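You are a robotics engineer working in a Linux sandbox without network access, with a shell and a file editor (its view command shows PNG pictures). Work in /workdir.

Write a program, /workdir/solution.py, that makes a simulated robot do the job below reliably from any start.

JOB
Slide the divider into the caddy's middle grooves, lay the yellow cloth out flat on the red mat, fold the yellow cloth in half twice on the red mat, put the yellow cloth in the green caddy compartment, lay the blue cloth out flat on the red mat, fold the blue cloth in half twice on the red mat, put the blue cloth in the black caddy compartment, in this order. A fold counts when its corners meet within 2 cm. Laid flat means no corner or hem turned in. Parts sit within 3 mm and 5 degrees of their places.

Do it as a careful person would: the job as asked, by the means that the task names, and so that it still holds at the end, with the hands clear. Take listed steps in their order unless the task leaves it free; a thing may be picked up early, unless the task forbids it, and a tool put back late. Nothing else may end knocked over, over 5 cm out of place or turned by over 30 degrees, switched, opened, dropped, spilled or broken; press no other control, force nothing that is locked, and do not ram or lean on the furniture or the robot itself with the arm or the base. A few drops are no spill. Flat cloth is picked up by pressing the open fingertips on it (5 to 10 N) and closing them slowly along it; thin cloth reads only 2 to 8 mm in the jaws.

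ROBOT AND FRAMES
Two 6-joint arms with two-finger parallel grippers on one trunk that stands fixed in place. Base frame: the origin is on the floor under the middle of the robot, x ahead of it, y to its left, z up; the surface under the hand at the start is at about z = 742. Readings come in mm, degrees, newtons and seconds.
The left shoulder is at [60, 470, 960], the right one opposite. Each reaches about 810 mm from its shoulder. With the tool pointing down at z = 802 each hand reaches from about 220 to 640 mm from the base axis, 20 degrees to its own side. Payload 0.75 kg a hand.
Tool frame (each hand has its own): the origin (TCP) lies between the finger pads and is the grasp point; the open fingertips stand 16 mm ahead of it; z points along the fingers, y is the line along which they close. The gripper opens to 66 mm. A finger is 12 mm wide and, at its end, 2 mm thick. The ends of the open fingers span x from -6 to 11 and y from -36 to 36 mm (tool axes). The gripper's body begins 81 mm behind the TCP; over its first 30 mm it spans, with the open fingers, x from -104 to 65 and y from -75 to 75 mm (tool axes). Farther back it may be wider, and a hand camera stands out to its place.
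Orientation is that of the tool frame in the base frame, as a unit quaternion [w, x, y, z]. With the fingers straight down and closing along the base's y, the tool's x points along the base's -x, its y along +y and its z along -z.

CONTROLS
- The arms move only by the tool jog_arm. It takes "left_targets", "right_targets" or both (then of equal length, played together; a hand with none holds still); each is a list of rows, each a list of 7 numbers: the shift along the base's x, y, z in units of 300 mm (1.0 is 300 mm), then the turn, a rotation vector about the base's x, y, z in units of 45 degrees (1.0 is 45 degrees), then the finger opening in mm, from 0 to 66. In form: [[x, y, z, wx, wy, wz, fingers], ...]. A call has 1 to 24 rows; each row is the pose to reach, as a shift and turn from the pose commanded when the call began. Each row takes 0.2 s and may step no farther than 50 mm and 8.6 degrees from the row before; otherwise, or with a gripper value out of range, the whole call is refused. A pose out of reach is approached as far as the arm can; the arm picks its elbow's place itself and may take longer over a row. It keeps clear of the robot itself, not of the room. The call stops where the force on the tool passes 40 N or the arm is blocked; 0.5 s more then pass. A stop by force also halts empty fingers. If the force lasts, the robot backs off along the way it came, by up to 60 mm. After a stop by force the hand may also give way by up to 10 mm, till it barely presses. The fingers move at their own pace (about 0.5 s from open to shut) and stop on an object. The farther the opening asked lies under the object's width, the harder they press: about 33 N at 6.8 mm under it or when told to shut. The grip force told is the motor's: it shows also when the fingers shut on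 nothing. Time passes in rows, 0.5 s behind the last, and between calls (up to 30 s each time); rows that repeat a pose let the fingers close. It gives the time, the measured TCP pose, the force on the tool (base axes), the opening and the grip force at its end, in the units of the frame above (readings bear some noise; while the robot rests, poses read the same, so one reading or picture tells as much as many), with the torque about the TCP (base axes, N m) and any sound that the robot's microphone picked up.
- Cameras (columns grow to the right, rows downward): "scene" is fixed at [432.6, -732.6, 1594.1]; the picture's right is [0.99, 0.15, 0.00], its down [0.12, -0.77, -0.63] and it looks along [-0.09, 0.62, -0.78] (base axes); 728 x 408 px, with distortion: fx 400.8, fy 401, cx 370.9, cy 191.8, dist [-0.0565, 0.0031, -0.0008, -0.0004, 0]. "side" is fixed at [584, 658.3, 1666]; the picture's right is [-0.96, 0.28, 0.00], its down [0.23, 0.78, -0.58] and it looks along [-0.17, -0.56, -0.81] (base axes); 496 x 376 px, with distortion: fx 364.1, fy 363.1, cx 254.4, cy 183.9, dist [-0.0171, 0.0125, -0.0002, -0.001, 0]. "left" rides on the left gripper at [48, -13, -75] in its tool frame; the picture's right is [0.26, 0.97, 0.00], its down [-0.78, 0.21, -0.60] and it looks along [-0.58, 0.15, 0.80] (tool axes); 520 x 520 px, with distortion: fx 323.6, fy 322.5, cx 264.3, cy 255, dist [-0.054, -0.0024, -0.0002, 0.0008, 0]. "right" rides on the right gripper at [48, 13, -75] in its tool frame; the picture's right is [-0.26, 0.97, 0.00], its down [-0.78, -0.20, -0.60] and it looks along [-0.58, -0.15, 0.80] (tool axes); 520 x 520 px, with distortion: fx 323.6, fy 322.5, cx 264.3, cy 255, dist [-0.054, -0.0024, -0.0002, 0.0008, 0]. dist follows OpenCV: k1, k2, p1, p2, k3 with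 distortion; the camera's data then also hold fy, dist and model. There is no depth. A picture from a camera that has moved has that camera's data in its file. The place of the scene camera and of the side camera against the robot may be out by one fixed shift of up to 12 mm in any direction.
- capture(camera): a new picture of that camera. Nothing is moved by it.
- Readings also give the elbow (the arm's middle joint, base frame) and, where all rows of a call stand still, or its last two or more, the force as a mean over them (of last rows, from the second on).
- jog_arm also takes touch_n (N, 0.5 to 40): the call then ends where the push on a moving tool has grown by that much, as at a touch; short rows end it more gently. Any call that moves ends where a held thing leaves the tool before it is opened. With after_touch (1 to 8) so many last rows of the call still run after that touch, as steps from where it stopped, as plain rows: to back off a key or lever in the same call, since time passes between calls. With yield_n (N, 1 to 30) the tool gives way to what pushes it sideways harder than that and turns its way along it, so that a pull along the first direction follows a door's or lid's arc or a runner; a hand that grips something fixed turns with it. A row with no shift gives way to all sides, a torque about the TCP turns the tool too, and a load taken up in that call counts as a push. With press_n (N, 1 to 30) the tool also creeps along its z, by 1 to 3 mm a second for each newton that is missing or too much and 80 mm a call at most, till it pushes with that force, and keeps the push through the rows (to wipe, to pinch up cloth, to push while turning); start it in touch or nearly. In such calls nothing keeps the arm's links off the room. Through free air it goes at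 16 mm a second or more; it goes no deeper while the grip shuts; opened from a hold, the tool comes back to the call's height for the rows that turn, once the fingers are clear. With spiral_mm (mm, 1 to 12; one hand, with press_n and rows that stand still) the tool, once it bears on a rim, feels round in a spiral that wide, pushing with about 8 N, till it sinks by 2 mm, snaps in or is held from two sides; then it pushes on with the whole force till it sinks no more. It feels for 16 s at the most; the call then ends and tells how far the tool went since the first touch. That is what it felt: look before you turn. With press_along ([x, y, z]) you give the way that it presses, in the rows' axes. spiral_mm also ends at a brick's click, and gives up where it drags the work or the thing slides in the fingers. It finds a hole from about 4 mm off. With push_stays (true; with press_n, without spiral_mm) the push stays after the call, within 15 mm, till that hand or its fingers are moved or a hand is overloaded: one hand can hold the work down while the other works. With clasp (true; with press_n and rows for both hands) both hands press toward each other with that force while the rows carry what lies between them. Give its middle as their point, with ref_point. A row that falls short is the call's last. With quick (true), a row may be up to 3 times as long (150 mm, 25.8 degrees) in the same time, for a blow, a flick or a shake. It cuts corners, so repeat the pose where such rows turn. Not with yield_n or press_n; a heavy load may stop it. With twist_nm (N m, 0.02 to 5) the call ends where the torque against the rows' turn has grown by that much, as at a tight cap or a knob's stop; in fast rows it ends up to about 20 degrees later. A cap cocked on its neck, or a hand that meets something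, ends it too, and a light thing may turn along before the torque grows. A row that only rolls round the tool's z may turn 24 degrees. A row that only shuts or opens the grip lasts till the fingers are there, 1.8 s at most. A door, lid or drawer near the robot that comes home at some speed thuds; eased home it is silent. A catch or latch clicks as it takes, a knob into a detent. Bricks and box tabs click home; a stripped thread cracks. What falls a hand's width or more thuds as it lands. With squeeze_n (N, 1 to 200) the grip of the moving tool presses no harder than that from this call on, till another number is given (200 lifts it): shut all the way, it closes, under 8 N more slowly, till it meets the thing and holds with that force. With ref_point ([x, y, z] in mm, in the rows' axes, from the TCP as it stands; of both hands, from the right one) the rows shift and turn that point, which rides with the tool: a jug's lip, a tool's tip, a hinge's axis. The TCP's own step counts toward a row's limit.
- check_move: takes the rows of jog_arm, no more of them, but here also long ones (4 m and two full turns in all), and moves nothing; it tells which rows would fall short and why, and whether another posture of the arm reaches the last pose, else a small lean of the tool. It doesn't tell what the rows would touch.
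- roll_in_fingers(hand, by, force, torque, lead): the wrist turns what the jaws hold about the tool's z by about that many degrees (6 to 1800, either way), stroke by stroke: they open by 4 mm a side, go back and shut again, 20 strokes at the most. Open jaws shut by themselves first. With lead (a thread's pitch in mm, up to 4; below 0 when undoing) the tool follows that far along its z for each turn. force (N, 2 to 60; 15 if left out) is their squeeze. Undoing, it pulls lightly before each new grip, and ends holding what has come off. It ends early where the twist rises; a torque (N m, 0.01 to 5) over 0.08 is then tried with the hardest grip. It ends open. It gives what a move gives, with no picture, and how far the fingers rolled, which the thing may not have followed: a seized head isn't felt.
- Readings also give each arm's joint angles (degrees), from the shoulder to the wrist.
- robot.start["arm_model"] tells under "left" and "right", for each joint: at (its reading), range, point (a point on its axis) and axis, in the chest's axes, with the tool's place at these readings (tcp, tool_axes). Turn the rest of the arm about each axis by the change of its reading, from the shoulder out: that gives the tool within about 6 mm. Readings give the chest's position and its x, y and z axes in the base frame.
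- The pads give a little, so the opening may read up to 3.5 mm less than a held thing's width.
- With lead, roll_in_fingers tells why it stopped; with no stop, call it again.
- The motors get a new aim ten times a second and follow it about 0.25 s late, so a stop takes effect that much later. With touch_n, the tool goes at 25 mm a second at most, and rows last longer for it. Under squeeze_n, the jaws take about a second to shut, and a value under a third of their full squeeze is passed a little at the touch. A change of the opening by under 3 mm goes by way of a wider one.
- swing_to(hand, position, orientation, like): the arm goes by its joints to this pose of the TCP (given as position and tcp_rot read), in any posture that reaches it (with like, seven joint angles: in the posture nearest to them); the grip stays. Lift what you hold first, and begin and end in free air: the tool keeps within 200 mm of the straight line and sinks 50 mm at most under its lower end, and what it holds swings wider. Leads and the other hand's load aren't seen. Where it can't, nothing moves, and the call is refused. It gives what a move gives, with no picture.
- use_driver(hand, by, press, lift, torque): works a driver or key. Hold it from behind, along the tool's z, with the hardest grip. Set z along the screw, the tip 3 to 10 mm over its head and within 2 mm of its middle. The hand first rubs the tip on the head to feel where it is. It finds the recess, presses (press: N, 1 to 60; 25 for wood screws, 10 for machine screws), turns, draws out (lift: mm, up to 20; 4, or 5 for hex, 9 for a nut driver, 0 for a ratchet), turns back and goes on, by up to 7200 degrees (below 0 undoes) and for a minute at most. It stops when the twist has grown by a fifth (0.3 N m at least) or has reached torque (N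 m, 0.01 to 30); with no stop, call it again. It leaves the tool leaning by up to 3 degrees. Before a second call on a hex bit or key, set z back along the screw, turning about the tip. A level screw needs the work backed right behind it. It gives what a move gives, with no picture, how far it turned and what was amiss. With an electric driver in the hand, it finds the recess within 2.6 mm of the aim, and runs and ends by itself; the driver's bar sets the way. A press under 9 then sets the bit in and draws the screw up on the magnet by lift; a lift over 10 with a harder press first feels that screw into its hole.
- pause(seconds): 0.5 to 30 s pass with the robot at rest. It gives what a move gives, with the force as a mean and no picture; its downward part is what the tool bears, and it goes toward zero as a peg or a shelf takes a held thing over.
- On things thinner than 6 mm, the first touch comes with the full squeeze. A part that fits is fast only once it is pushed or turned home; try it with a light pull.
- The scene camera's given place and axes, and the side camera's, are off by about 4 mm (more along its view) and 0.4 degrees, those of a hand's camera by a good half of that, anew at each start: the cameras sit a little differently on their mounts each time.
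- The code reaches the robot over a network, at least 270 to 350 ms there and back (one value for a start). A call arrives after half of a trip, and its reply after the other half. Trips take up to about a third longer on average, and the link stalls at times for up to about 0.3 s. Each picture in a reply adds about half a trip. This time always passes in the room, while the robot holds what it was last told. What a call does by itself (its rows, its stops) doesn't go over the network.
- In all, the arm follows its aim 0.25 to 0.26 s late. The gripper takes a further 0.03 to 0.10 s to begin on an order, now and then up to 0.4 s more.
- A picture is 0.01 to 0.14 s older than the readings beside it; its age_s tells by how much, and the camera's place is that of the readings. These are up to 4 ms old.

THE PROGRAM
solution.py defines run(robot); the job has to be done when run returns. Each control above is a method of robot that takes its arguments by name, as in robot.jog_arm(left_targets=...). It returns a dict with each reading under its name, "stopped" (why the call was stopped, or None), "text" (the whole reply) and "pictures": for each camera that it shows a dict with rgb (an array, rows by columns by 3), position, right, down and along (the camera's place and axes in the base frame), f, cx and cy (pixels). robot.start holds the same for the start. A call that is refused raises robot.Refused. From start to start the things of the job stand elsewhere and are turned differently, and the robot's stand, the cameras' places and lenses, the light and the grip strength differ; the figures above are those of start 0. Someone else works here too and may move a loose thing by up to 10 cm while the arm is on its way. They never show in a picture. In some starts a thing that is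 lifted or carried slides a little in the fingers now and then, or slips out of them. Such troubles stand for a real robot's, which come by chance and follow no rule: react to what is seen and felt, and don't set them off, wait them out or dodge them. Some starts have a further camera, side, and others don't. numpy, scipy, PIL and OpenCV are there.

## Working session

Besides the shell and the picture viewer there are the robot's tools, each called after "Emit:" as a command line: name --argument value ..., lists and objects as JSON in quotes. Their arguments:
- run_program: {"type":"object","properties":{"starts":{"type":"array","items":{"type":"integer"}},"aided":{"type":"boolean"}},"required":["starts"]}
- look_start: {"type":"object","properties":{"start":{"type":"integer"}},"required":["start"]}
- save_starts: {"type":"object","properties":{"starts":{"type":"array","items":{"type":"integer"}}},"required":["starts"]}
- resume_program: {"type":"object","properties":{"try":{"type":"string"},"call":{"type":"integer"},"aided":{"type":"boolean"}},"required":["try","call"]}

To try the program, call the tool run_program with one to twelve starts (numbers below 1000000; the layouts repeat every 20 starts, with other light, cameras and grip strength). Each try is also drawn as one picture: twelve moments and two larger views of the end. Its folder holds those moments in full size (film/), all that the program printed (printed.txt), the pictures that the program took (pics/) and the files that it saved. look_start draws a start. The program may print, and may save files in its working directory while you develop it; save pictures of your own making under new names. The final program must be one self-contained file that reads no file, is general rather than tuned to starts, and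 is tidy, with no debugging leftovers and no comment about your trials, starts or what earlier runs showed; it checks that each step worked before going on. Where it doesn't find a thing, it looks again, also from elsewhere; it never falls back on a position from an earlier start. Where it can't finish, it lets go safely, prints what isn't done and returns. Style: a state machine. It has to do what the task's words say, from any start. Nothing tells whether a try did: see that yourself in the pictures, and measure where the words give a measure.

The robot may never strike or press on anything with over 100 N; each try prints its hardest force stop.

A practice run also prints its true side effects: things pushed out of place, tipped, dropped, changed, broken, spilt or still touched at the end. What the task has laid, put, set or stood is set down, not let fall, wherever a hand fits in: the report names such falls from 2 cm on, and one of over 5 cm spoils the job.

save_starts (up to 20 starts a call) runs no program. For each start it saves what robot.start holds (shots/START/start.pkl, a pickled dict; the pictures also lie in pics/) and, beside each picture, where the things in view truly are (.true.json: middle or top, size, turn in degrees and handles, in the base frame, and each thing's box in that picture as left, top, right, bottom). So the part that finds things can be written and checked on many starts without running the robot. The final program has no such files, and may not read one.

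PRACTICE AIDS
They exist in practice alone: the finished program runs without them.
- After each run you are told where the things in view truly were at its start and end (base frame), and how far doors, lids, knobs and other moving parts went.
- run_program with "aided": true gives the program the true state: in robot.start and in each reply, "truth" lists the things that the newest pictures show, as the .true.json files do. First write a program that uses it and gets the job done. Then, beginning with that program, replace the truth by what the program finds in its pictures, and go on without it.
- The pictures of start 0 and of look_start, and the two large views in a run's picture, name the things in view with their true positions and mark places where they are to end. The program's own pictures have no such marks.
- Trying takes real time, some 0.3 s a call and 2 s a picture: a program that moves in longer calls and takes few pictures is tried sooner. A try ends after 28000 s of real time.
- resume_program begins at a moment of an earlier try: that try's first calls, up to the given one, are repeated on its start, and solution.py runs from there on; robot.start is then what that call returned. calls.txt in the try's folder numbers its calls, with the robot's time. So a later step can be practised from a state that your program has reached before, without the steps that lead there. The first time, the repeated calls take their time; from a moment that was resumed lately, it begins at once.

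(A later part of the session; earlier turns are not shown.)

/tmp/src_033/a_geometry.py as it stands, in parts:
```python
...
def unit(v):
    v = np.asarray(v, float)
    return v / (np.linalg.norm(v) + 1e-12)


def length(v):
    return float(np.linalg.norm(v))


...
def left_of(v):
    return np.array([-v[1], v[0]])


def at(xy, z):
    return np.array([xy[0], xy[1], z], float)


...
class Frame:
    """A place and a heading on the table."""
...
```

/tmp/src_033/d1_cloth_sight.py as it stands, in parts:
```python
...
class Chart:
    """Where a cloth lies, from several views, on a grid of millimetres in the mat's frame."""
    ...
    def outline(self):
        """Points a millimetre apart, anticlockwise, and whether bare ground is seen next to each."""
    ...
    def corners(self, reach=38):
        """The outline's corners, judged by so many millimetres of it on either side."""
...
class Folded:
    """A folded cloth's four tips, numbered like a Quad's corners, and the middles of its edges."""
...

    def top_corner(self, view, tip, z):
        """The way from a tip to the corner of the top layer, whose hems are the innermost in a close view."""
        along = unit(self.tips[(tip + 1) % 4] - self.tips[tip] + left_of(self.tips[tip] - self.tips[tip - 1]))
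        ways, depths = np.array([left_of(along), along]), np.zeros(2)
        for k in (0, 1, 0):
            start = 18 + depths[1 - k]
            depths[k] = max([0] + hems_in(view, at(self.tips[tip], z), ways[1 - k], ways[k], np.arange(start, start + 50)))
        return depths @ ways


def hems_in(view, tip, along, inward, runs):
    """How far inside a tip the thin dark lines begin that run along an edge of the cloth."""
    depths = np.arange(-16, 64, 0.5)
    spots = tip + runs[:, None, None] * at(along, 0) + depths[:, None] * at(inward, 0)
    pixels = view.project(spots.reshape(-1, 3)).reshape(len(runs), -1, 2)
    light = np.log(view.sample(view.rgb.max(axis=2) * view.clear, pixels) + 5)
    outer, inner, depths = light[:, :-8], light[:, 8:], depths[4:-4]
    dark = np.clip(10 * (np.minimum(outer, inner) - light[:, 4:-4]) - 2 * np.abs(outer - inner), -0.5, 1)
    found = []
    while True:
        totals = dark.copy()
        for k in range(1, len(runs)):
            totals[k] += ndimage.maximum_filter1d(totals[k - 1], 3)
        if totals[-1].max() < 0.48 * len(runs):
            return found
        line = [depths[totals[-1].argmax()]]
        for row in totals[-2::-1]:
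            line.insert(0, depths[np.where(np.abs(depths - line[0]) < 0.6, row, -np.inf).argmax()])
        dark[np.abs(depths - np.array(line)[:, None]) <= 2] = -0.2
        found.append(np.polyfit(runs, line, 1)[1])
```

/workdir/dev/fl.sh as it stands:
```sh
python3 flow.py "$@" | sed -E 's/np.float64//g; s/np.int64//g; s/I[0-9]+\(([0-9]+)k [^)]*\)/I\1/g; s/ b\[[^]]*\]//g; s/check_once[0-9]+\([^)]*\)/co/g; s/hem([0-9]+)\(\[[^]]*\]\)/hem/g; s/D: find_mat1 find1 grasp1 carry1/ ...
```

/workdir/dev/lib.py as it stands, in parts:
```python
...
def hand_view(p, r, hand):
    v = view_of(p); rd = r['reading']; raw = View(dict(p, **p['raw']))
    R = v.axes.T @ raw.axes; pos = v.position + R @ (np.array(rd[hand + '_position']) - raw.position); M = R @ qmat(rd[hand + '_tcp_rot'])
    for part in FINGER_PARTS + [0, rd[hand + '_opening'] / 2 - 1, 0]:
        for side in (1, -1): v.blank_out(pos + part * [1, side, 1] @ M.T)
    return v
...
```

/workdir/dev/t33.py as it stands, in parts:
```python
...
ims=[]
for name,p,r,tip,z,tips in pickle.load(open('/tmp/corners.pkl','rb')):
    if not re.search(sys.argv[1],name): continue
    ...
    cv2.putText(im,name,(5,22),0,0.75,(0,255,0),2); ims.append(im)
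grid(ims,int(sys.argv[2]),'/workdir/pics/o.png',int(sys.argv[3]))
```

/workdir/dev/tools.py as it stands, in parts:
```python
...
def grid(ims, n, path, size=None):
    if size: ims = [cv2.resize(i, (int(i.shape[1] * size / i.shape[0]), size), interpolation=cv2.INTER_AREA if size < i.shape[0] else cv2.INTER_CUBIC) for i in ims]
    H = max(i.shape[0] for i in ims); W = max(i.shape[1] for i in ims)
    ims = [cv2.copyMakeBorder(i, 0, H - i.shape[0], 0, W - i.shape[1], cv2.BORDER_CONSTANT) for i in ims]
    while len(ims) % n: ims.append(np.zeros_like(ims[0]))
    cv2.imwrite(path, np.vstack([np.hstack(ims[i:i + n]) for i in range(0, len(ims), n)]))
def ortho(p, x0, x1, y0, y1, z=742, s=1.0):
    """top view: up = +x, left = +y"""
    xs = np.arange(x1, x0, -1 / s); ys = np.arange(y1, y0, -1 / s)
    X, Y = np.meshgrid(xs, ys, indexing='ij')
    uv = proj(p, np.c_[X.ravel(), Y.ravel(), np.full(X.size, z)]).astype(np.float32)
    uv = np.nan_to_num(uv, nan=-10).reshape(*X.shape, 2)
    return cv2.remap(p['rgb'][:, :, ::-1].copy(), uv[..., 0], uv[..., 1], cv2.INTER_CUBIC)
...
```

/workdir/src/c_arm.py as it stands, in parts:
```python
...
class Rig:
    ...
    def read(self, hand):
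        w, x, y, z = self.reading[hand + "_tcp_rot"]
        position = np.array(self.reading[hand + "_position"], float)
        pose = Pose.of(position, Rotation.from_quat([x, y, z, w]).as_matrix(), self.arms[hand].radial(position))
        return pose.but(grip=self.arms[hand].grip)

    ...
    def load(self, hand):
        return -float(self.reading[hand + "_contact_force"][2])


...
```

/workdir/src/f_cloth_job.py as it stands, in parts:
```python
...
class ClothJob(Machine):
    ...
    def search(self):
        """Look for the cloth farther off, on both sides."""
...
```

```bash
cd /workdir; cp -r src /tmp/src_034; python3 - <<'EOF'
p='src/d1_cloth_sight.py'; s=open(p).read()
a=s.index('    def top_corner('); b=s.index('def hems_in(')
s=s[:a]+'''    def corners_at(self, tip, view, outline, z):
        """The top layer's corner, whose hems are the innermost in a close view, and the two that stand out most."""
        along = unit(self.tips[(tip + 1) % 4] - self.tips[tip] + left_of(self.tips[tip] - self.tips[tip - 1]))
        ways, depths = np.array([left_of(along), along]), np.zeros(2)
        near = outline[np.argsort(np.linalg.norm(outline - self.tips[tip], axis=1))[:100]]
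        outer = near[(near @ (ways + 0.4 * ways[::-1]).T).argmin(axis=0)]
        origin = (outer * ways).sum(axis=1) @ ways
        for k in (0, 1, 0):
            start = 18 + depths[1 - k]
            depths[k] = max([0] + hems_in(view, at(origin, z), ways[1 - k], ways[k], np.arange(start, start + 50)))
        return origin + depths @ ways, outer


'''+s[b:]
s=s.replace("np.arange(-16, 64, 0.5)","np.arange(-10, 52, 0.5)")
open(p,'w').write(s)
EOF
cat > dev/t31.py <<'EOF'
from lib import *
import re,sys
ims=[]
for name,p,r,tip,z,tips in pickle.load(open('/tmp/corners.pkl','rb')):
    if not re.search(sys.argv[1],name): continue
    c=tips[tip]+18*unit(tips.mean(0)-tips[tip]); S=4.0
    im=ortho(p,c[0]-40,c[0]+40,c[1]-40,c[1]+40,z,S); im=(255*(im/255.)**0.75).astype(np.uint8)
    P=lambda xy:(int((c[1]+40-xy[1])*S),int((c[0]+40-xy[0])*S))
    f=Folded.__new__(Folded); f.tips=tips; v=hand_view(p,r,'right')
    ch=Chart(Frame(tips.mean(0),0),'yellow' if name[4]=='y' else 'blue',[v],z-2)
    top,outer=f.corners_at(tip,v,ch.outline()[0],z+1)
    for q in ch.outline()[0][::4]: cv2.circle(im,P(q),1,(255,255,255),-1)
    for lo in outer: cv2.circle(im,P(lo),5,(255,0,255),2)
    cv2.circle(im,P(top),4,(0,255,0),2)
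    cv2.line(im,(10,312),(90,312),(255,255,255),2)
    cv2.putText(im,'%s %.0f/%.0f'%(name,np.linalg.norm(top-outer,axis=1).max(),length(outer[0]-outer[1])),(5,22),0,0.75,(0,255,0),2); ims.append(im)
grid(ims,int(sys.argv[2]),'/workdir/pics/o.png',int(sys.argv[3]))
EOF
cd dev; rm -f ../pics/o.png; python3 t31.py "^2(4[6-9]|5.|6.|7.|8.) . (stowed.|twice1)$" 9 220
```

```text
(no output)
```

View /workdir/pics/o.png

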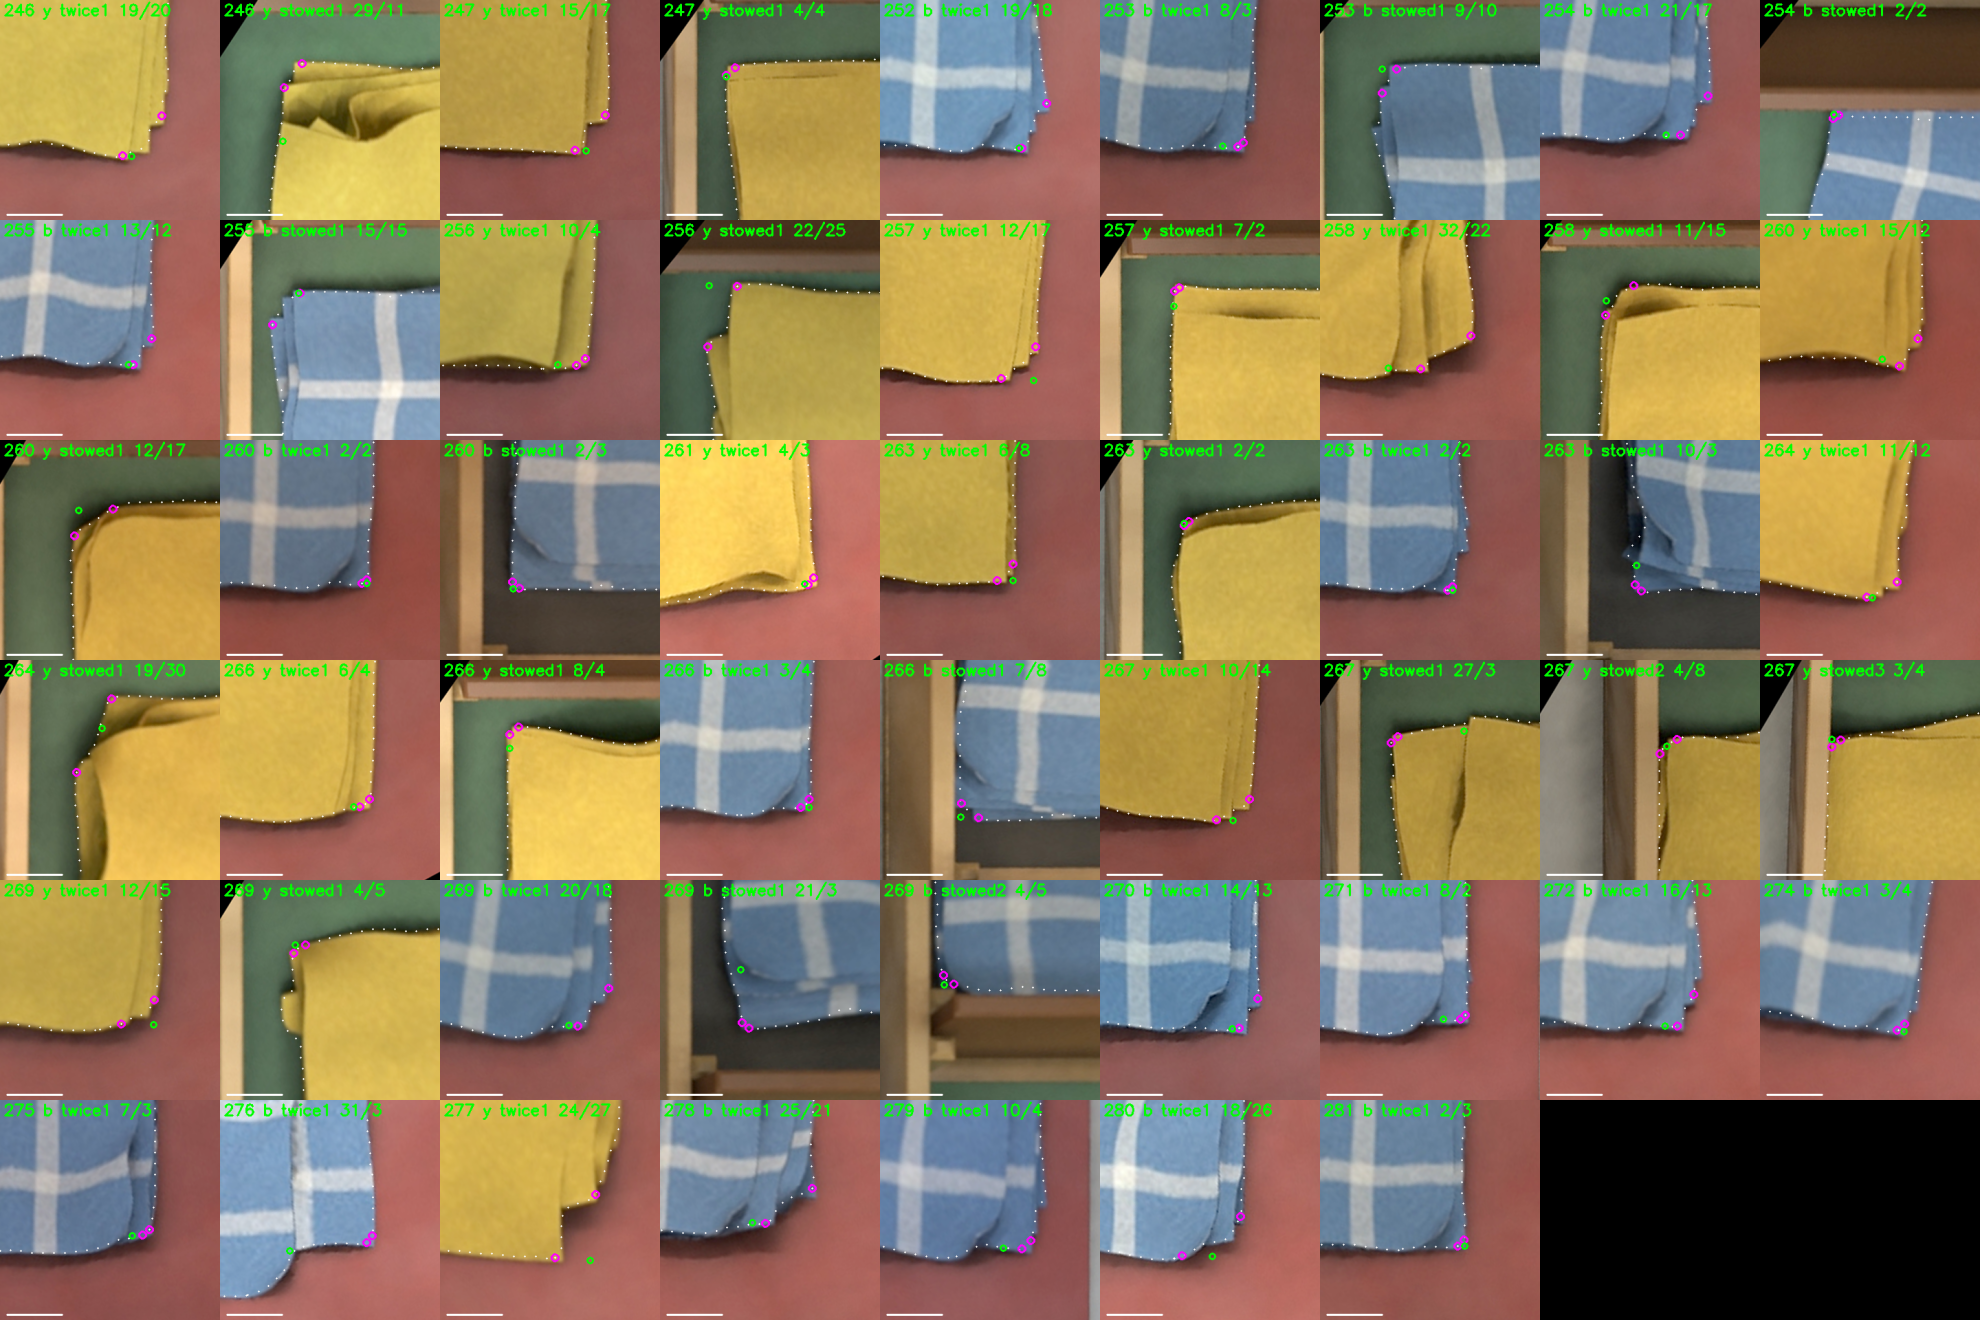

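```bash
cd /workdir; grep -H "inspect.* -> fold_once" runs/03[1234]*/trace.txt | sed 's/runs.....start//; s/.trace.txt:==//; s/real=[0-9]* //' | awk '{printf "%s | ", $1" "$2" "$(NF-1)" "$NF} END {print ""}'; cd dev; sh fl.sh 034 2>/dev/null | cut -c1-520; sed -n 1,14p ../src/a_geometry.py
```

```text
234 y:inspect4 m5 r3@1 | 234 b:inspect11 m6 r7@2 | 235 y:inspect5 m5 r4@1 | 235 y:inspect12 m5 r4@2 | 236 y:inspect11 m5 r3@0 | 237 y:inspect4 m4 r2@3 | 237 b:inspect6 m6 r4@2 | 238 y:inspect5 m6 r4@1 | 238 b:inspect5 m6 r4@2 | 240 y:inspect4 m4 r3@2 | 240 y:inspect8 m7 r4@1 | 240 b:inspect6 m5 r4@0 | 242 y:inspect4 m5 r4@2 | 242 b:inspect5 m5 r4@0 | 243 y:inspect6 m5 r3@2 | 243 y:inspect19 m6 r6@3 | 244 y:inspect4 m4 r3@0 | 244 b:inspect5 m7 r5@2 | 245 y:inspect6 m4 r3@2 | 245 b:inspect5 m4 r3@0 | 246 y:inspect4 m5 r4@0 | 247 y:inspect5 m5 r4@1 | 249 y:inspect5 m6 r4@0 | 250 y:inspect5 m3 r3@2 | 251 y:inspect8 m7 r5@0 | 252 b:inspect7 m7 r5@2 | 253 b:inspect5 m6 r4@0 | 254 b:inspect6 m4 r3@2 | 255 b:inspect5 m5 r3@0 | 256 y:inspect6 m5 r7@2 | 257 y:inspect4 m5 r4@0 | 258 y:inspect7 m5 r3@2 | 258 y:inspect10 m6 r4@1 | 259 y:inspect12 m12 r9@3 | 260 y:inspect6 m6 r7@2 | 260 b:inspect5 m6 r5@2 | 261 y:inspect6 m5 r4@2 | 262 y:inspect5 m4 r3@3 | 263 y:inspect6 m7 r5@0 | 263 b:inspect6 m4 r4@3 | 264 y:inspect14 m13 r9@3 | 264 b:inspect11 m6 r5@2 | 265 y:inspect5 m4 r2@0 | 265 y:inspect13 m5 r3@1 | 266 y:inspect8 m5 r3@2 | 266 b:inspect8 m3 r3@2 | 267 y:inspect5 m5 r4@2 | 267 b:inspect5 m4 r4@0 | 267 b:inspect20 m13 r9@3 | 269 y:inspect7 m7 r5@3 | 269 b:inspect6 m5 r4@2 | 270 b:inspect5 m7 r5@2 | 271 b:inspect5 m6 r4@0 | 272 b:inspect8 m8 r5@2 | 274 b:inspect5 m6 r4@0 | 275 b:inspect6 m7 r5@2 | 276 b:inspect6 m6 r4@2 | 277 y:inspect12 m5 r4@0 | 278 b:inspect6 m4 r2@2 | 279 b:inspect13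 m7 r5@2 | 280 b:inspect9 m5 r3@2 | 281 b:inspect5 m5 r3@2 | 
270 D: find_mat1 set_divider1 B: I27 any draw t326 draw t331 nb I72 sm I78 unroll I87 comb@2 I88 fold_once co bare_hem hem1 crease1 fold_twice1 ct(21.8k [143 142 133 147] [-0, 4]) peel1 beneath1 I57 sm I70 I7 t=438 real=1346
271 D: find_mat1 set_divider1 B: I28 any draw t339 nb I72 sm I79 unroll I88 comb@2 I88 fold_once co bare_hem hem1 crease1 fold_twice1 ct(22.3k [144 145 138 151] [-0, 8]) peel1 draw t309 nb I64 sm I79 I7 t=468 real=1486
272 D: find_mat1 set_divider1 B: I28 any draw t338 nb I76 sm I78 unroll I88 comb@2 I87 comb@2 I87 pull I88 turn_out@2 I88 fold_once co bare_hem hem1 crease1 fold_twice1 ct(22.3k [148 146 135 150] [-0, 7]) I20 any draw tail2(None) draw tail3(None) gather1 peel1 CLOCK beneath1 t=479 real=1565
273 D: find_mat1 set_divider1 Y: I24 any draw t317 nb I38 any draw t352 nb I70 sm I75 unroll I79 pull I83 unroll I80 pull I81 sm I80 sm I78 unroll I74 sm I78 unroll I76 any CLOCK draw t=539 real=1471
274 D: find_mat1 set_divider1 B: I28 any draw t340 nb I77 sm I78 unroll I87 comb@2 I88 fold_once co bare_hem hem1 crease1 fold_twice1 ct(22.1k [136 147 136 144] [0, 0]) peel1 beneath1 I45 any draw t275 CLOCK draw t=479 real=1508
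275 D: find_mat1 set_divider1 B: I29 any draw t336 nb I70 sm I71 unroll I87 pull I87 comb@2 I88 fold_once co bare_hem hem1 crease1 fold_twice1 ct(22.1k [142 146 136 150] [-0, 5]) peel1 draw t295 draw t305 nb CLOCK I7 t=476 real=1505
276 D: find_mat1 set_divider1 B: I27 any draw t327 draw t329 nb I74 sm I77 unroll I87 pull I87 comb@2 I88 fold_once co bare_hem hem1 bare_hem hem2 crease1 fold_twice1 ct(23.9k [150 140 128 151] [-3, 29]) I23 any draw t209 draw t239 CLOCK draw t=484 real=1529
277 D: find_mat1 set_divider1 Y: I25 any draw t309 nb I60 sm I72 unroll I84 pull I86 unroll I85 comb@0 I86 comb@0 I85 pull I85 sm I77 unroll I88 comb@0 I88 fold_once co bare_hem hem1 crease1 fold_twice1 ct(23.8k [137 157 134 151] [1, 11]) peel1 beneath1 CLOCK draw t=512 real=1506
278 D: find_mat1 set_divider1 B: I28 any draw t338 nb I74 sm I77 unroll I88 pull I88 comb@2 I88 fold_once co bare_hem hem1 crease1 fold_twice1 ct(22.6k [153 144 139 142] [2, 59]) peel1 beneath1 draw t249 draw t304 draw CLOCK tail4 t=490 real=1506
279 D: find_mat1 set_divider1 B: I28 any draw t328 nb I74 sm I79 unroll I88 comb@2 I88 comb@2 I88 turn_out@2 I88 comb@2 I88 turn_out@2 I88 comb@2 I88 pull I88 turn_out@2 I88 pull I88 fold_once co bare_hem hem1 crease1 fold_twice1 ct(22.3k [145 144 138 149] [0, 8]) CLOCK peel1 t=532 real=1414
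280 D: find_mat1 set_divider1 B: I28 any draw t335 nb I72 any draw t369 nb I69 sm I73 unroll I86 pull I86 unroll I87 comb@0 I87 comb@2 I88 fold_once co bare_hem hem1 bare_hem hem2 crease1 fold_twice1 ct(21.8k [146 142 133 152] [0, 11]) CLOCK I10 t=511 real=1495
281 D: find_mat1 set_divider1 B: I27 any draw t340 nb I75 sm I79 unroll I87 comb@2 I88 fold_once co bare_hem hem1 crease1 fold_twice1 ct(22.0k [147 148 135 151] [0, 0]) peel1 beneath1 I52 sm I58 sm I52 I8 t=434 real=1372
import math
import re

import cv2
import numpy as np
from scipy import ndimage, optimize
from scipy.spatial.transform import Rotation

HANDS = ("left", "right")
SIDE = {"left": 1.0, "right": -1.0}
OTHER = {"left": "right", "right": "left"}
UP = np.array([0.0, 0.0, 1.0])

TABLE_Z = 740.0
```

```bash
cd /workdir; cat src/e3_divider_job.py; cd dev; sh fl.sh 033 2>/dev/null | cut -c1-900
```

```text
# ---------------------------------------------------------------- the work on the divider

def see_caddy(rig, mat, near=None, attempt=0):
    """Look over the caddy's side of the table. Gives the caddy, or None, and the pictures."""
    middle = (near.origin if near else mat.world([0, -400])) + 50 * min(attempt, 1) * toward(120 * attempt)
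    views = []
    for offset, z, yaw, lean in (((-65, 95), 1080, 0, -18), ((0, -15), 1060, 90, -15)):
        rig.untangle("right")
        rig.move({"right": Pose(at(middle + offset, z), yaw, lean * toward(yaw))})
        views.append(rig.look("right", mat))
    return Caddy.find(views, near), views


class DividerJob(Machine):
    FIRST = "find"
    LIMITS = dict(find=12, grasp=9, carry=16, insert=14, reseat=13, check=8)
    SEAT = Divider.TOP - Divider.HEIGHT
    DEPTH = 17.0
    NUDGES = ((0, 0), (3, 0), (-2.5, 0), (0, 2.5), (0, -2.5), (5, 0), (-5, 0))

    def __init__(self, rig, mat):
        self.rig, self.mat, self.arm = rig, mat, rig.arms["right"]
        self.caddy = self.divider = self.green_side = None
        self.off_middle, self.depth, self.pitch = 0.0, self.DEPTH, 0.0

    def survey(self, rough):
        """Place the divider from two views across it. Gives the views."""
        yaw = 45 + wrap(rough.yaw + 45, 180)
        views = []
        for tilt in (14, 38):
            self.rig.move({"right": self.arm.aiming(at(rough.origin, rough.TOP), yaw, tilt, 260)})
            views.append(self.rig.look("right", self.mat))
        level = Divider.search(views[:1]).fitted(views[:1], share=0.3)
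        self.divider = level and level.fitted(views, level=False, share=0.75)
        return views

    def is_in_place(self):
        divider, caddy = self.divider, self.caddy
        return (length(divider.origin - caddy.origin) < 5 and abs(divider.rise) < 5
                and abs(wrap(divider.yaw - caddy.yaw - 90, 180)) < 2.5 and abs(divider.slope) < 2.5)

    def holding(self, gap, height, tilt):
        """The pose that has the divider's lower end so far from its groove's back and above the seat."""
        yaw = 90 + wrap(self.caddy.yaw, 180)
        along = toward(yaw)
        nudge = np.dot(self.NUDGES[max(self.visits["insert"] - 1, 0) % len(self.NUDGES)], [along, left_of(along)])
        corner = at(self.caddy.origin + nudge - along * (Caddy.HALF[1] - Caddy.WALL - gap), self.SEAT + height)
        lever = at(along * (Divider.HALF[0] + self.off_middle), Divider.HEIGHT - self.depth)
        return Pose(corner + turn(tilt * at(-left_of(along), 0)) @ lever, yaw, (self.pitch + tilt) * along, 0)

    def shut(self):
        """Gives whether the fingers, told to shut, hold the divider."""
        self.rig.jog({"right": [self.rig.read("right").but(grip=0)] * 3}, squeeze_n=40)
        return self.rig.holds("right") and 2 < self.rig.opening("right") < 9

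    def still_held(self):
        return self.rig.holds("right") and self.rig.opening("right") > 2 or self.shut()

    def look_at_grip(self):
        """Note how far the divider has slid in the fingers. Gives the view."""
        view = self.rig.look("right")
        depth = Divider.in_fingers(view, self.rig.pose("right"))
        if depth is not None and depth < self.depth - 4:
            self.depth = depth
        return view

    def lift(self, height):
        """Go straight up, making up for the arm's lag as it turns from sinking to rising."""
        now = self.rig.pose("right")
        lag = 7 * toward(self.arm.radial(now.position))
        return self.rig.move({"right": [now.but(by=at(lag, 12)), now.but(by=at(lag, height + 8))]}, step=16)

    def draw_up(self):
        """Lift the divider clear. If it sticks and bears a load, rock it, set it down and try again."""
        rig, low = self.rig, self.rig.pose("right")
        for _ in range(6):
            self.lift(24)
            if rig.load("right") < 7.5:
                rig.move({"right": rig.pose("right").but(by=40 * UP)}, step=16)
            if rig.load("right") < 7.5:
                return True
            now = rig.pose("right")
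            rig.move({"right": [now.but(yaw=now.yaw + twist, lean=now.lean + tilt * toward(now.yaw))
                                for twist, tilt in 4 * ((4, 0), (0, 3), (-4, 0), (0, -3))] + [low]}, step=8)
        self.open_and_rise()
        return False

    def open_and_rise(self):
        now = self.rig.pose("right")
        self.rig.move({"right": [now.but(grip=36)] * 2})
        self.lift(70)

    def settle(self, pose, step):
        """Go to a pose, and again until the arm's lag across the divider is made up. Gives whether it went well."""
        for _ in range(4):
            if self.rig.move({"right": pose}, step=step) or not self.still_held():
                return False
            if abs((self.rig.pose("right").tip - pose.tip) @ pose.matrix[:, 1]) < 1.4:
                break
        return True

    def press_down(self):
        self.rig.jog({"right": [self.rig.read("right")] * 10}, press_n=7, press_along=[0, 0, -1])

    def is_down(self):
        self.look_at_grip()
        return self.rig.pose("right").position[2] + self.depth < Divider.TOP + 8

    # -- states

    def find(self):
        self.rig.move({"right": self.rig.pose("right").but(grip=OPEN)})
        caddy, views = see_caddy(self.rig, self.mat, self.caddy, self.visits["find"] - 1)
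        rough = Divider.search(views + [self.rig.look("scene")])
        if caddy is None:
            return "find"
        self.caddy, self.green_side = caddy, max((1, -1), key=lambda side: caddy.greenness(views, side))
        self.survey(rough)
        if self.divider is None or self.divider.rise < -15:
            return "find"
        return "done" if self.is_in_place() else "grasp"

    def grasp(self):
        rig, divider = self.rig, self.divider
        yaw = 45 + wrap(divider.yaw - 45, 180)
        slope = divider.slope * (toward(yaw) @ divider.axes[0]) * (abs(divider.slope) > 2)
        top = divider.TOP + divider.rise * (abs(divider.rise) > 2.5)
        pose = Pose(at(divider.origin, top), yaw, slope * toward(yaw), 36)
        pose = pose.but(by=self.DEPTH * pose.matrix[:, 2])
        if rig.move({"right": pose.but(by=95 * UP, grip=OPEN)}):
            return "find"
        again = divider.fitted([rig.look("right")])
        if again is None or length(again.origin - divider.origin) > 7:
            return "find"
        if any(rig.move({"right": pose.but(by=height * UP)}, step=25) for height in (42, 14, 5, 0)) or not self.shut():
            self.open_and_rise()
            return "find"
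        now = rig.pose("right")
        self.off_middle = (now.position - pose.position)[:2] @ toward(yaw)
        self.depth = self.DEPTH + pose.position[2] - now.position[2]
        self.pitch = (now.lean - pose.lean) @ toward(yaw)
        return "carry"

    def carry(self):
        """Take the divider over the caddy, and look there where the caddy now stands."""
        rig = self.rig
        if not (self.draw_up() and self.still_held()):
            return "find"
        rig.move({"right": self.holding(-80, 72, 0)}, step=30)
        if not self.still_held():
            return "find"
        view, now = self.look_at_grip(), rig.pose("right")
        view.blank_out(now.position + np.array([(x, y, z) for x in (-100, 50) for y in (-5, 5)
                                                for z in (-self.DEPTH, 55 - self.depth)]) @ now.matrix.T)
        again = self.caddy.fitted([view])
        if again is None or length(again.origin - self.caddy.origin) > 5:
            self.caddy = see_caddy(rig, self.mat, self.caddy)[0] or self.caddy
        rig.move({"right": [self.holding(12, 84, 3), self.holding(9, 66, 7)]}, step=30)
        return "insert" if self.still_held() else "find"

    def insert(self):
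        """Set one end into its groove, level the divider into the other, and press it home."""
        rig = self.rig
        self.look_at_grip()
        for gap, height in ((6, 56), (4.5, 48)):
            rig.move({"right": self.holding(gap, height, 7)}, step=12)
        if (self.settle(self.holding(4.5, 42, 7), 12) and not rig.move({"right": self.holding(4, 27, 7)}, step=6)
                and not rig.move({"right": self.holding(-1.5, 27, 4.5)}, step=4) and self.settle(self.holding(-2.5, 26, 4.5), 4)
                and not rig.move({"right": [self.holding(-2.5, 23, 2), self.holding(-1, 8, 0)]}, step=4)):
            self.press_down()
        if not self.still_held():
            return "find"
        if not self.is_down():
            return "reseat"
        self.open_and_rise()
        return "check"

    def reseat(self):
        """Stand the divider on the mat, which levels it, and take a full grip of it again."""
        rig = self.rig
        if not self.draw_up():
            return "find"
        now = rig.pose("right")
        pose = Pose(at(self.mat.world([-70, -90]), MAT_Z + Divider.HEIGHT - self.DEPTH), now.yaw, grip=0)
        rig.move({"right": [pose.but(by=(now.position - pose.position) * UP), pose.but(by=45 * UP)]}, step=30)
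        rig.move({"right": pose.but(by=(self.DEPTH - self.depth) * UP)}, step=10)
        if not self.still_held():
            return "find"
        self.press_down()
        before = rig.pose("right")
        pose = pose.but(position=at(before.position, pose.position[2]), grip=12)
        rig.move({"right": [before.but(grip=12), pose]}, step=6)
        rig.move({"right": pose})
        if not self.shut():
            return "find"
        now = rig.pose("right")
        self.off_middle += (now.position - before.position)[:2] @ toward(now.yaw)
        self.depth, self.pitch = MAT_Z + Divider.HEIGHT - now.position[2], now.lean @ toward(now.yaw)
        return "carry"

    def check(self):
        views = self.survey(Divider([*self.caddy.origin, self.caddy.yaw + 90, 0, 0]))
        self.caddy = self.caddy.fitted(views) or self.caddy
        return "done" if self.divider and self.is_in_place() else "find"
258  insert1 check1 check1 Y: I25 any draw t289 draw t215 draw t332 nb I36 any draw t271 draw t329 nb I55 any draw t313 nb I72 sm I78 unroll I88 comb@2 I88 fold_once co bare_hem hem1 crease1 fold_twice1 ct(22.3k [157 141 126 136] [1, 28]) peel1 draw t308 nb I81 sm I77 unroll I87 fold_once co bare_hem hem2 crease2 fold_twice2 ct(23.0k [151 150 130 146] [0, 9]) packet stow1 check_stowed1(23.2k [148 142 143 144] [-3, 0]) check_stowed1 B: I28 any CLOCK draw t=1057 real=3390
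259  insert1 check1 check1 Y: I25 any draw t291 nb I77 sm I80 unroll I88 comb@3 I87 comb@3 I88 turn_out@3 I88 comb@3 I88 turn_out@3 I88 comb@3 I88 turn_out@3 I88 comb@3 I88 fold_once co bare_hem hem1 crease1 fold_twice1 I23 any draw tail2(None) draw tail3(None) I15 any draw t197 draw t257 draw t193 I19 any draw t153 draw t190 I23 any draw tail9(None) draw tail10(None) I19 any draw t159 draw tail12(None) I21 any draw CLOCK tail13 t=1078 real=3391
260  insert1 check1 check1 Y: I25 any draw t268 draw t351 nb I39 any draw t274 draw t320 nb I71 sm I77 unroll I84 pull I86 fold_once co bare_hem hem1 crease1 fold_twice1 ct(23.2k [143 147 140 150] [3, 8]) packet stow1 check_stowed1(23.1k [149 143 145 146] [-4, -0]) check_stowed1 B: I27 any draw t333 nb I73 sm I75 unroll I87 comb@2 I87 fold_once co bare_hem hem1 crease1 fold_twice1 ct(22.3k [139 148 134 154] [0, 0]) packet stow1 check_stowed1(22.2k [143 146 144 151] [0, 0]) check_stowed1 t=1022 real=3193
261  insert1 reseat1 carry2 insert2 check1 check1 Y: I24 any draw t262 draw t246 draw t323 nb I31 any draw t320 nb I74 sm I72 unroll I85 pull I87 fold_once co bare_hem hem1 crease1 fold_twice1 ct(24.2k [142 146 134 151] [-0, 1]) packet ct(24.1k [143 147 129 158] [-0, 1]) packet ct(22.6k [145 143 121 153] [-0, 2]) packet peel1 draw tail5(None) draw tail6(None) I18 any draw tail7(None) draw tail8(None) I17 any draw t164 draw t228 CLOCK draw t=1043 real=3364
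262  insert1 check1 check1 Y: I25 any draw t305 nb I73 sm I77 unroll I87 pull I89 fold_once co bare_hem hem1 co I41 any draw t290 draw t351 nb I33 any draw t347 nb I55 sm I56 sm I45 any I45 any draw t200 draw t253 draw t209 I23 any draw tail8(None) draw t207 CLOCK I13 t=969 real=3369
263  insert1 check1 check1 Y: I24 any draw t318 nb I40 any draw t346 nb I69 sm I78 unroll I87 comb@0 I87 fold_once co bare_hem hem1 crease1 fold_twice1 ct(23.0k [151 151 139 148] [-0, 3]) packet stow1 check_stowed1(23.0k [149 143 150 145] [-3, -0]) check_stowed1 B: I27 any draw t340 nb I74 sm I75 unroll I87 pull I87 comb@2 I87 fold_once co bare_hem hem1 crease1 fold_twice1 ct(22.2k [148 147 138 149] [0, 0]) packet stow1 check_stowed1(22.1k [142 148 144 150] [-0, -7]) check_stowed1 t=929 real=2853
264  insert1 check1 check1 Y: I24 any draw t339 nb I73 sm I74 unroll I87 comb@3 I87 comb@3 I88 turn_out@3 I88 comb@3 I88 turn_out@3 I88 comb@3 I88 turn_out@3 I88 comb@3 I88 comb@1 I88 comb@0 I88 fold_once co bare_hem hem1 crease1 fold_twice1 ct(23.4k [154 144 138 148] [1, 11]) packet stow1 check_stowed1(22.7k [147 150 142 130] [1, -10]) check_stowed1 B: I28 any draw t331 nb I72 sm I78 unroll I87 pull I87 comb@2 I87 pull I86 unroll I87 pull I87 sm I79 unroll I88 fold_once co bare_hem hem1 crease1 fold_twice1 ct(23.5k [161 139 136 137]) peel1 draw tail2(None) draw CLOCK tail3 t=1191 real=3396
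265  insert1 check1 check1 Y: I25 any draw t322 nb I39 any draw t332 nb I70 sm I79 unroll I87 fold_once I28 any draw t218 draw t224 I28 any draw t276 draw t289 draw t259 draw t264 draw t277 nb I45 any draw t367 nb I79 sm I74 unroll I84 pull I87 comb@2 I87 fold_once co bare_hem hem1 CLOCK crease1 t=1012 real=3351
266  insert1 check1 check1 Y: I25 any draw t294 nb I73 sm I76 unroll I88 pull I88 comb@1 I88 comb@1 I88 turn_out@1 I89 fold_once co bare_hem hem1 crease1 fold_twice1 ct(23.5k [152 140 141 149] [0, 4]) packet stow1 check_stowed1(22.9k [148 143 145 145] [-7, 0]) check_stowed1 B: I27 any draw t332 nb I74 sm I79 unroll I88 comb@0 I88 comb@0 I88 turn_out@0 I88 comb@2 I88 fold_once co bare_hem hem1 crease1 fold_twice1 ct(22.4k [144 146 137 151] [0, 0]) packet stow1 check_stowed1(22.2k [141 147 144 150] [-0, -0]) check_stowed1 t=923 real=2637
267  insert1 check1 check1 Y: I25 any draw t330 nb I76 sm I77 unroll I87 pull I88 fold_once co bare_hem hem1 crease1 fold_twice1 ct(23.4k [146 144 135 150] [0, 3]) packet stow1 check_stowed1(23.9k [140 149 144 153] [2, -27]) tidy check_stowed2(23.9k [143 130 151 162] [-5, -20]) tidy check_stowed3(22.9k [144 132 130 159] [-0, 0]) check_stowed3 B: I28 any draw t337 nb I76 sm I78 unroll I87 comb@2 I87 fold_once co bare_hem hem1 co peel1 draw t307 nb I72 sm I73 unroll I87 pull I86 comb@3 I87 comb@1 I87 comb@3 I87 turn_out@3 I87 comb@3 I87 turn_out@3 I87 comb@3 I87 turn_out@3 I87 comb@3 I87 comb@1 I87 turn_out@1 I87 CLOCK fold_once t=1202 real=3351
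268  find2 find3 find4 find5 find6 find7 find8 find9 find10 find11 find12 find12 t=230 real=373
269  insert1 check1 check1 Y: I25 any draw t280 draw t323 nb I67 sm I80 unroll I85 pull I87 comb@0 I87 comb@3 I87 fold_once co bare_hem hem1 crease1 fold_twice1 ct(23.1k [142 148 138 151] [0, 0]) packet stow1 check_stowed1(23.2k [150 147 148 139] [0, -1]) check_stowed1 B: I28 any draw t331 nb I74 sm I74 unroll I87 pull I88 comb@2 I88 fold_once co bare_hem hem1 crease1 fold_twice1 ct(22.5k [143 144 140 150] [0, 5]) packet stow1 check_stowed1(22.6k [135 148 144 158] [21, 1]) tidy check_stowed2(22.3k [135 145 145 154] [12, 1]) check_stowed2 t=911 real=2874
```

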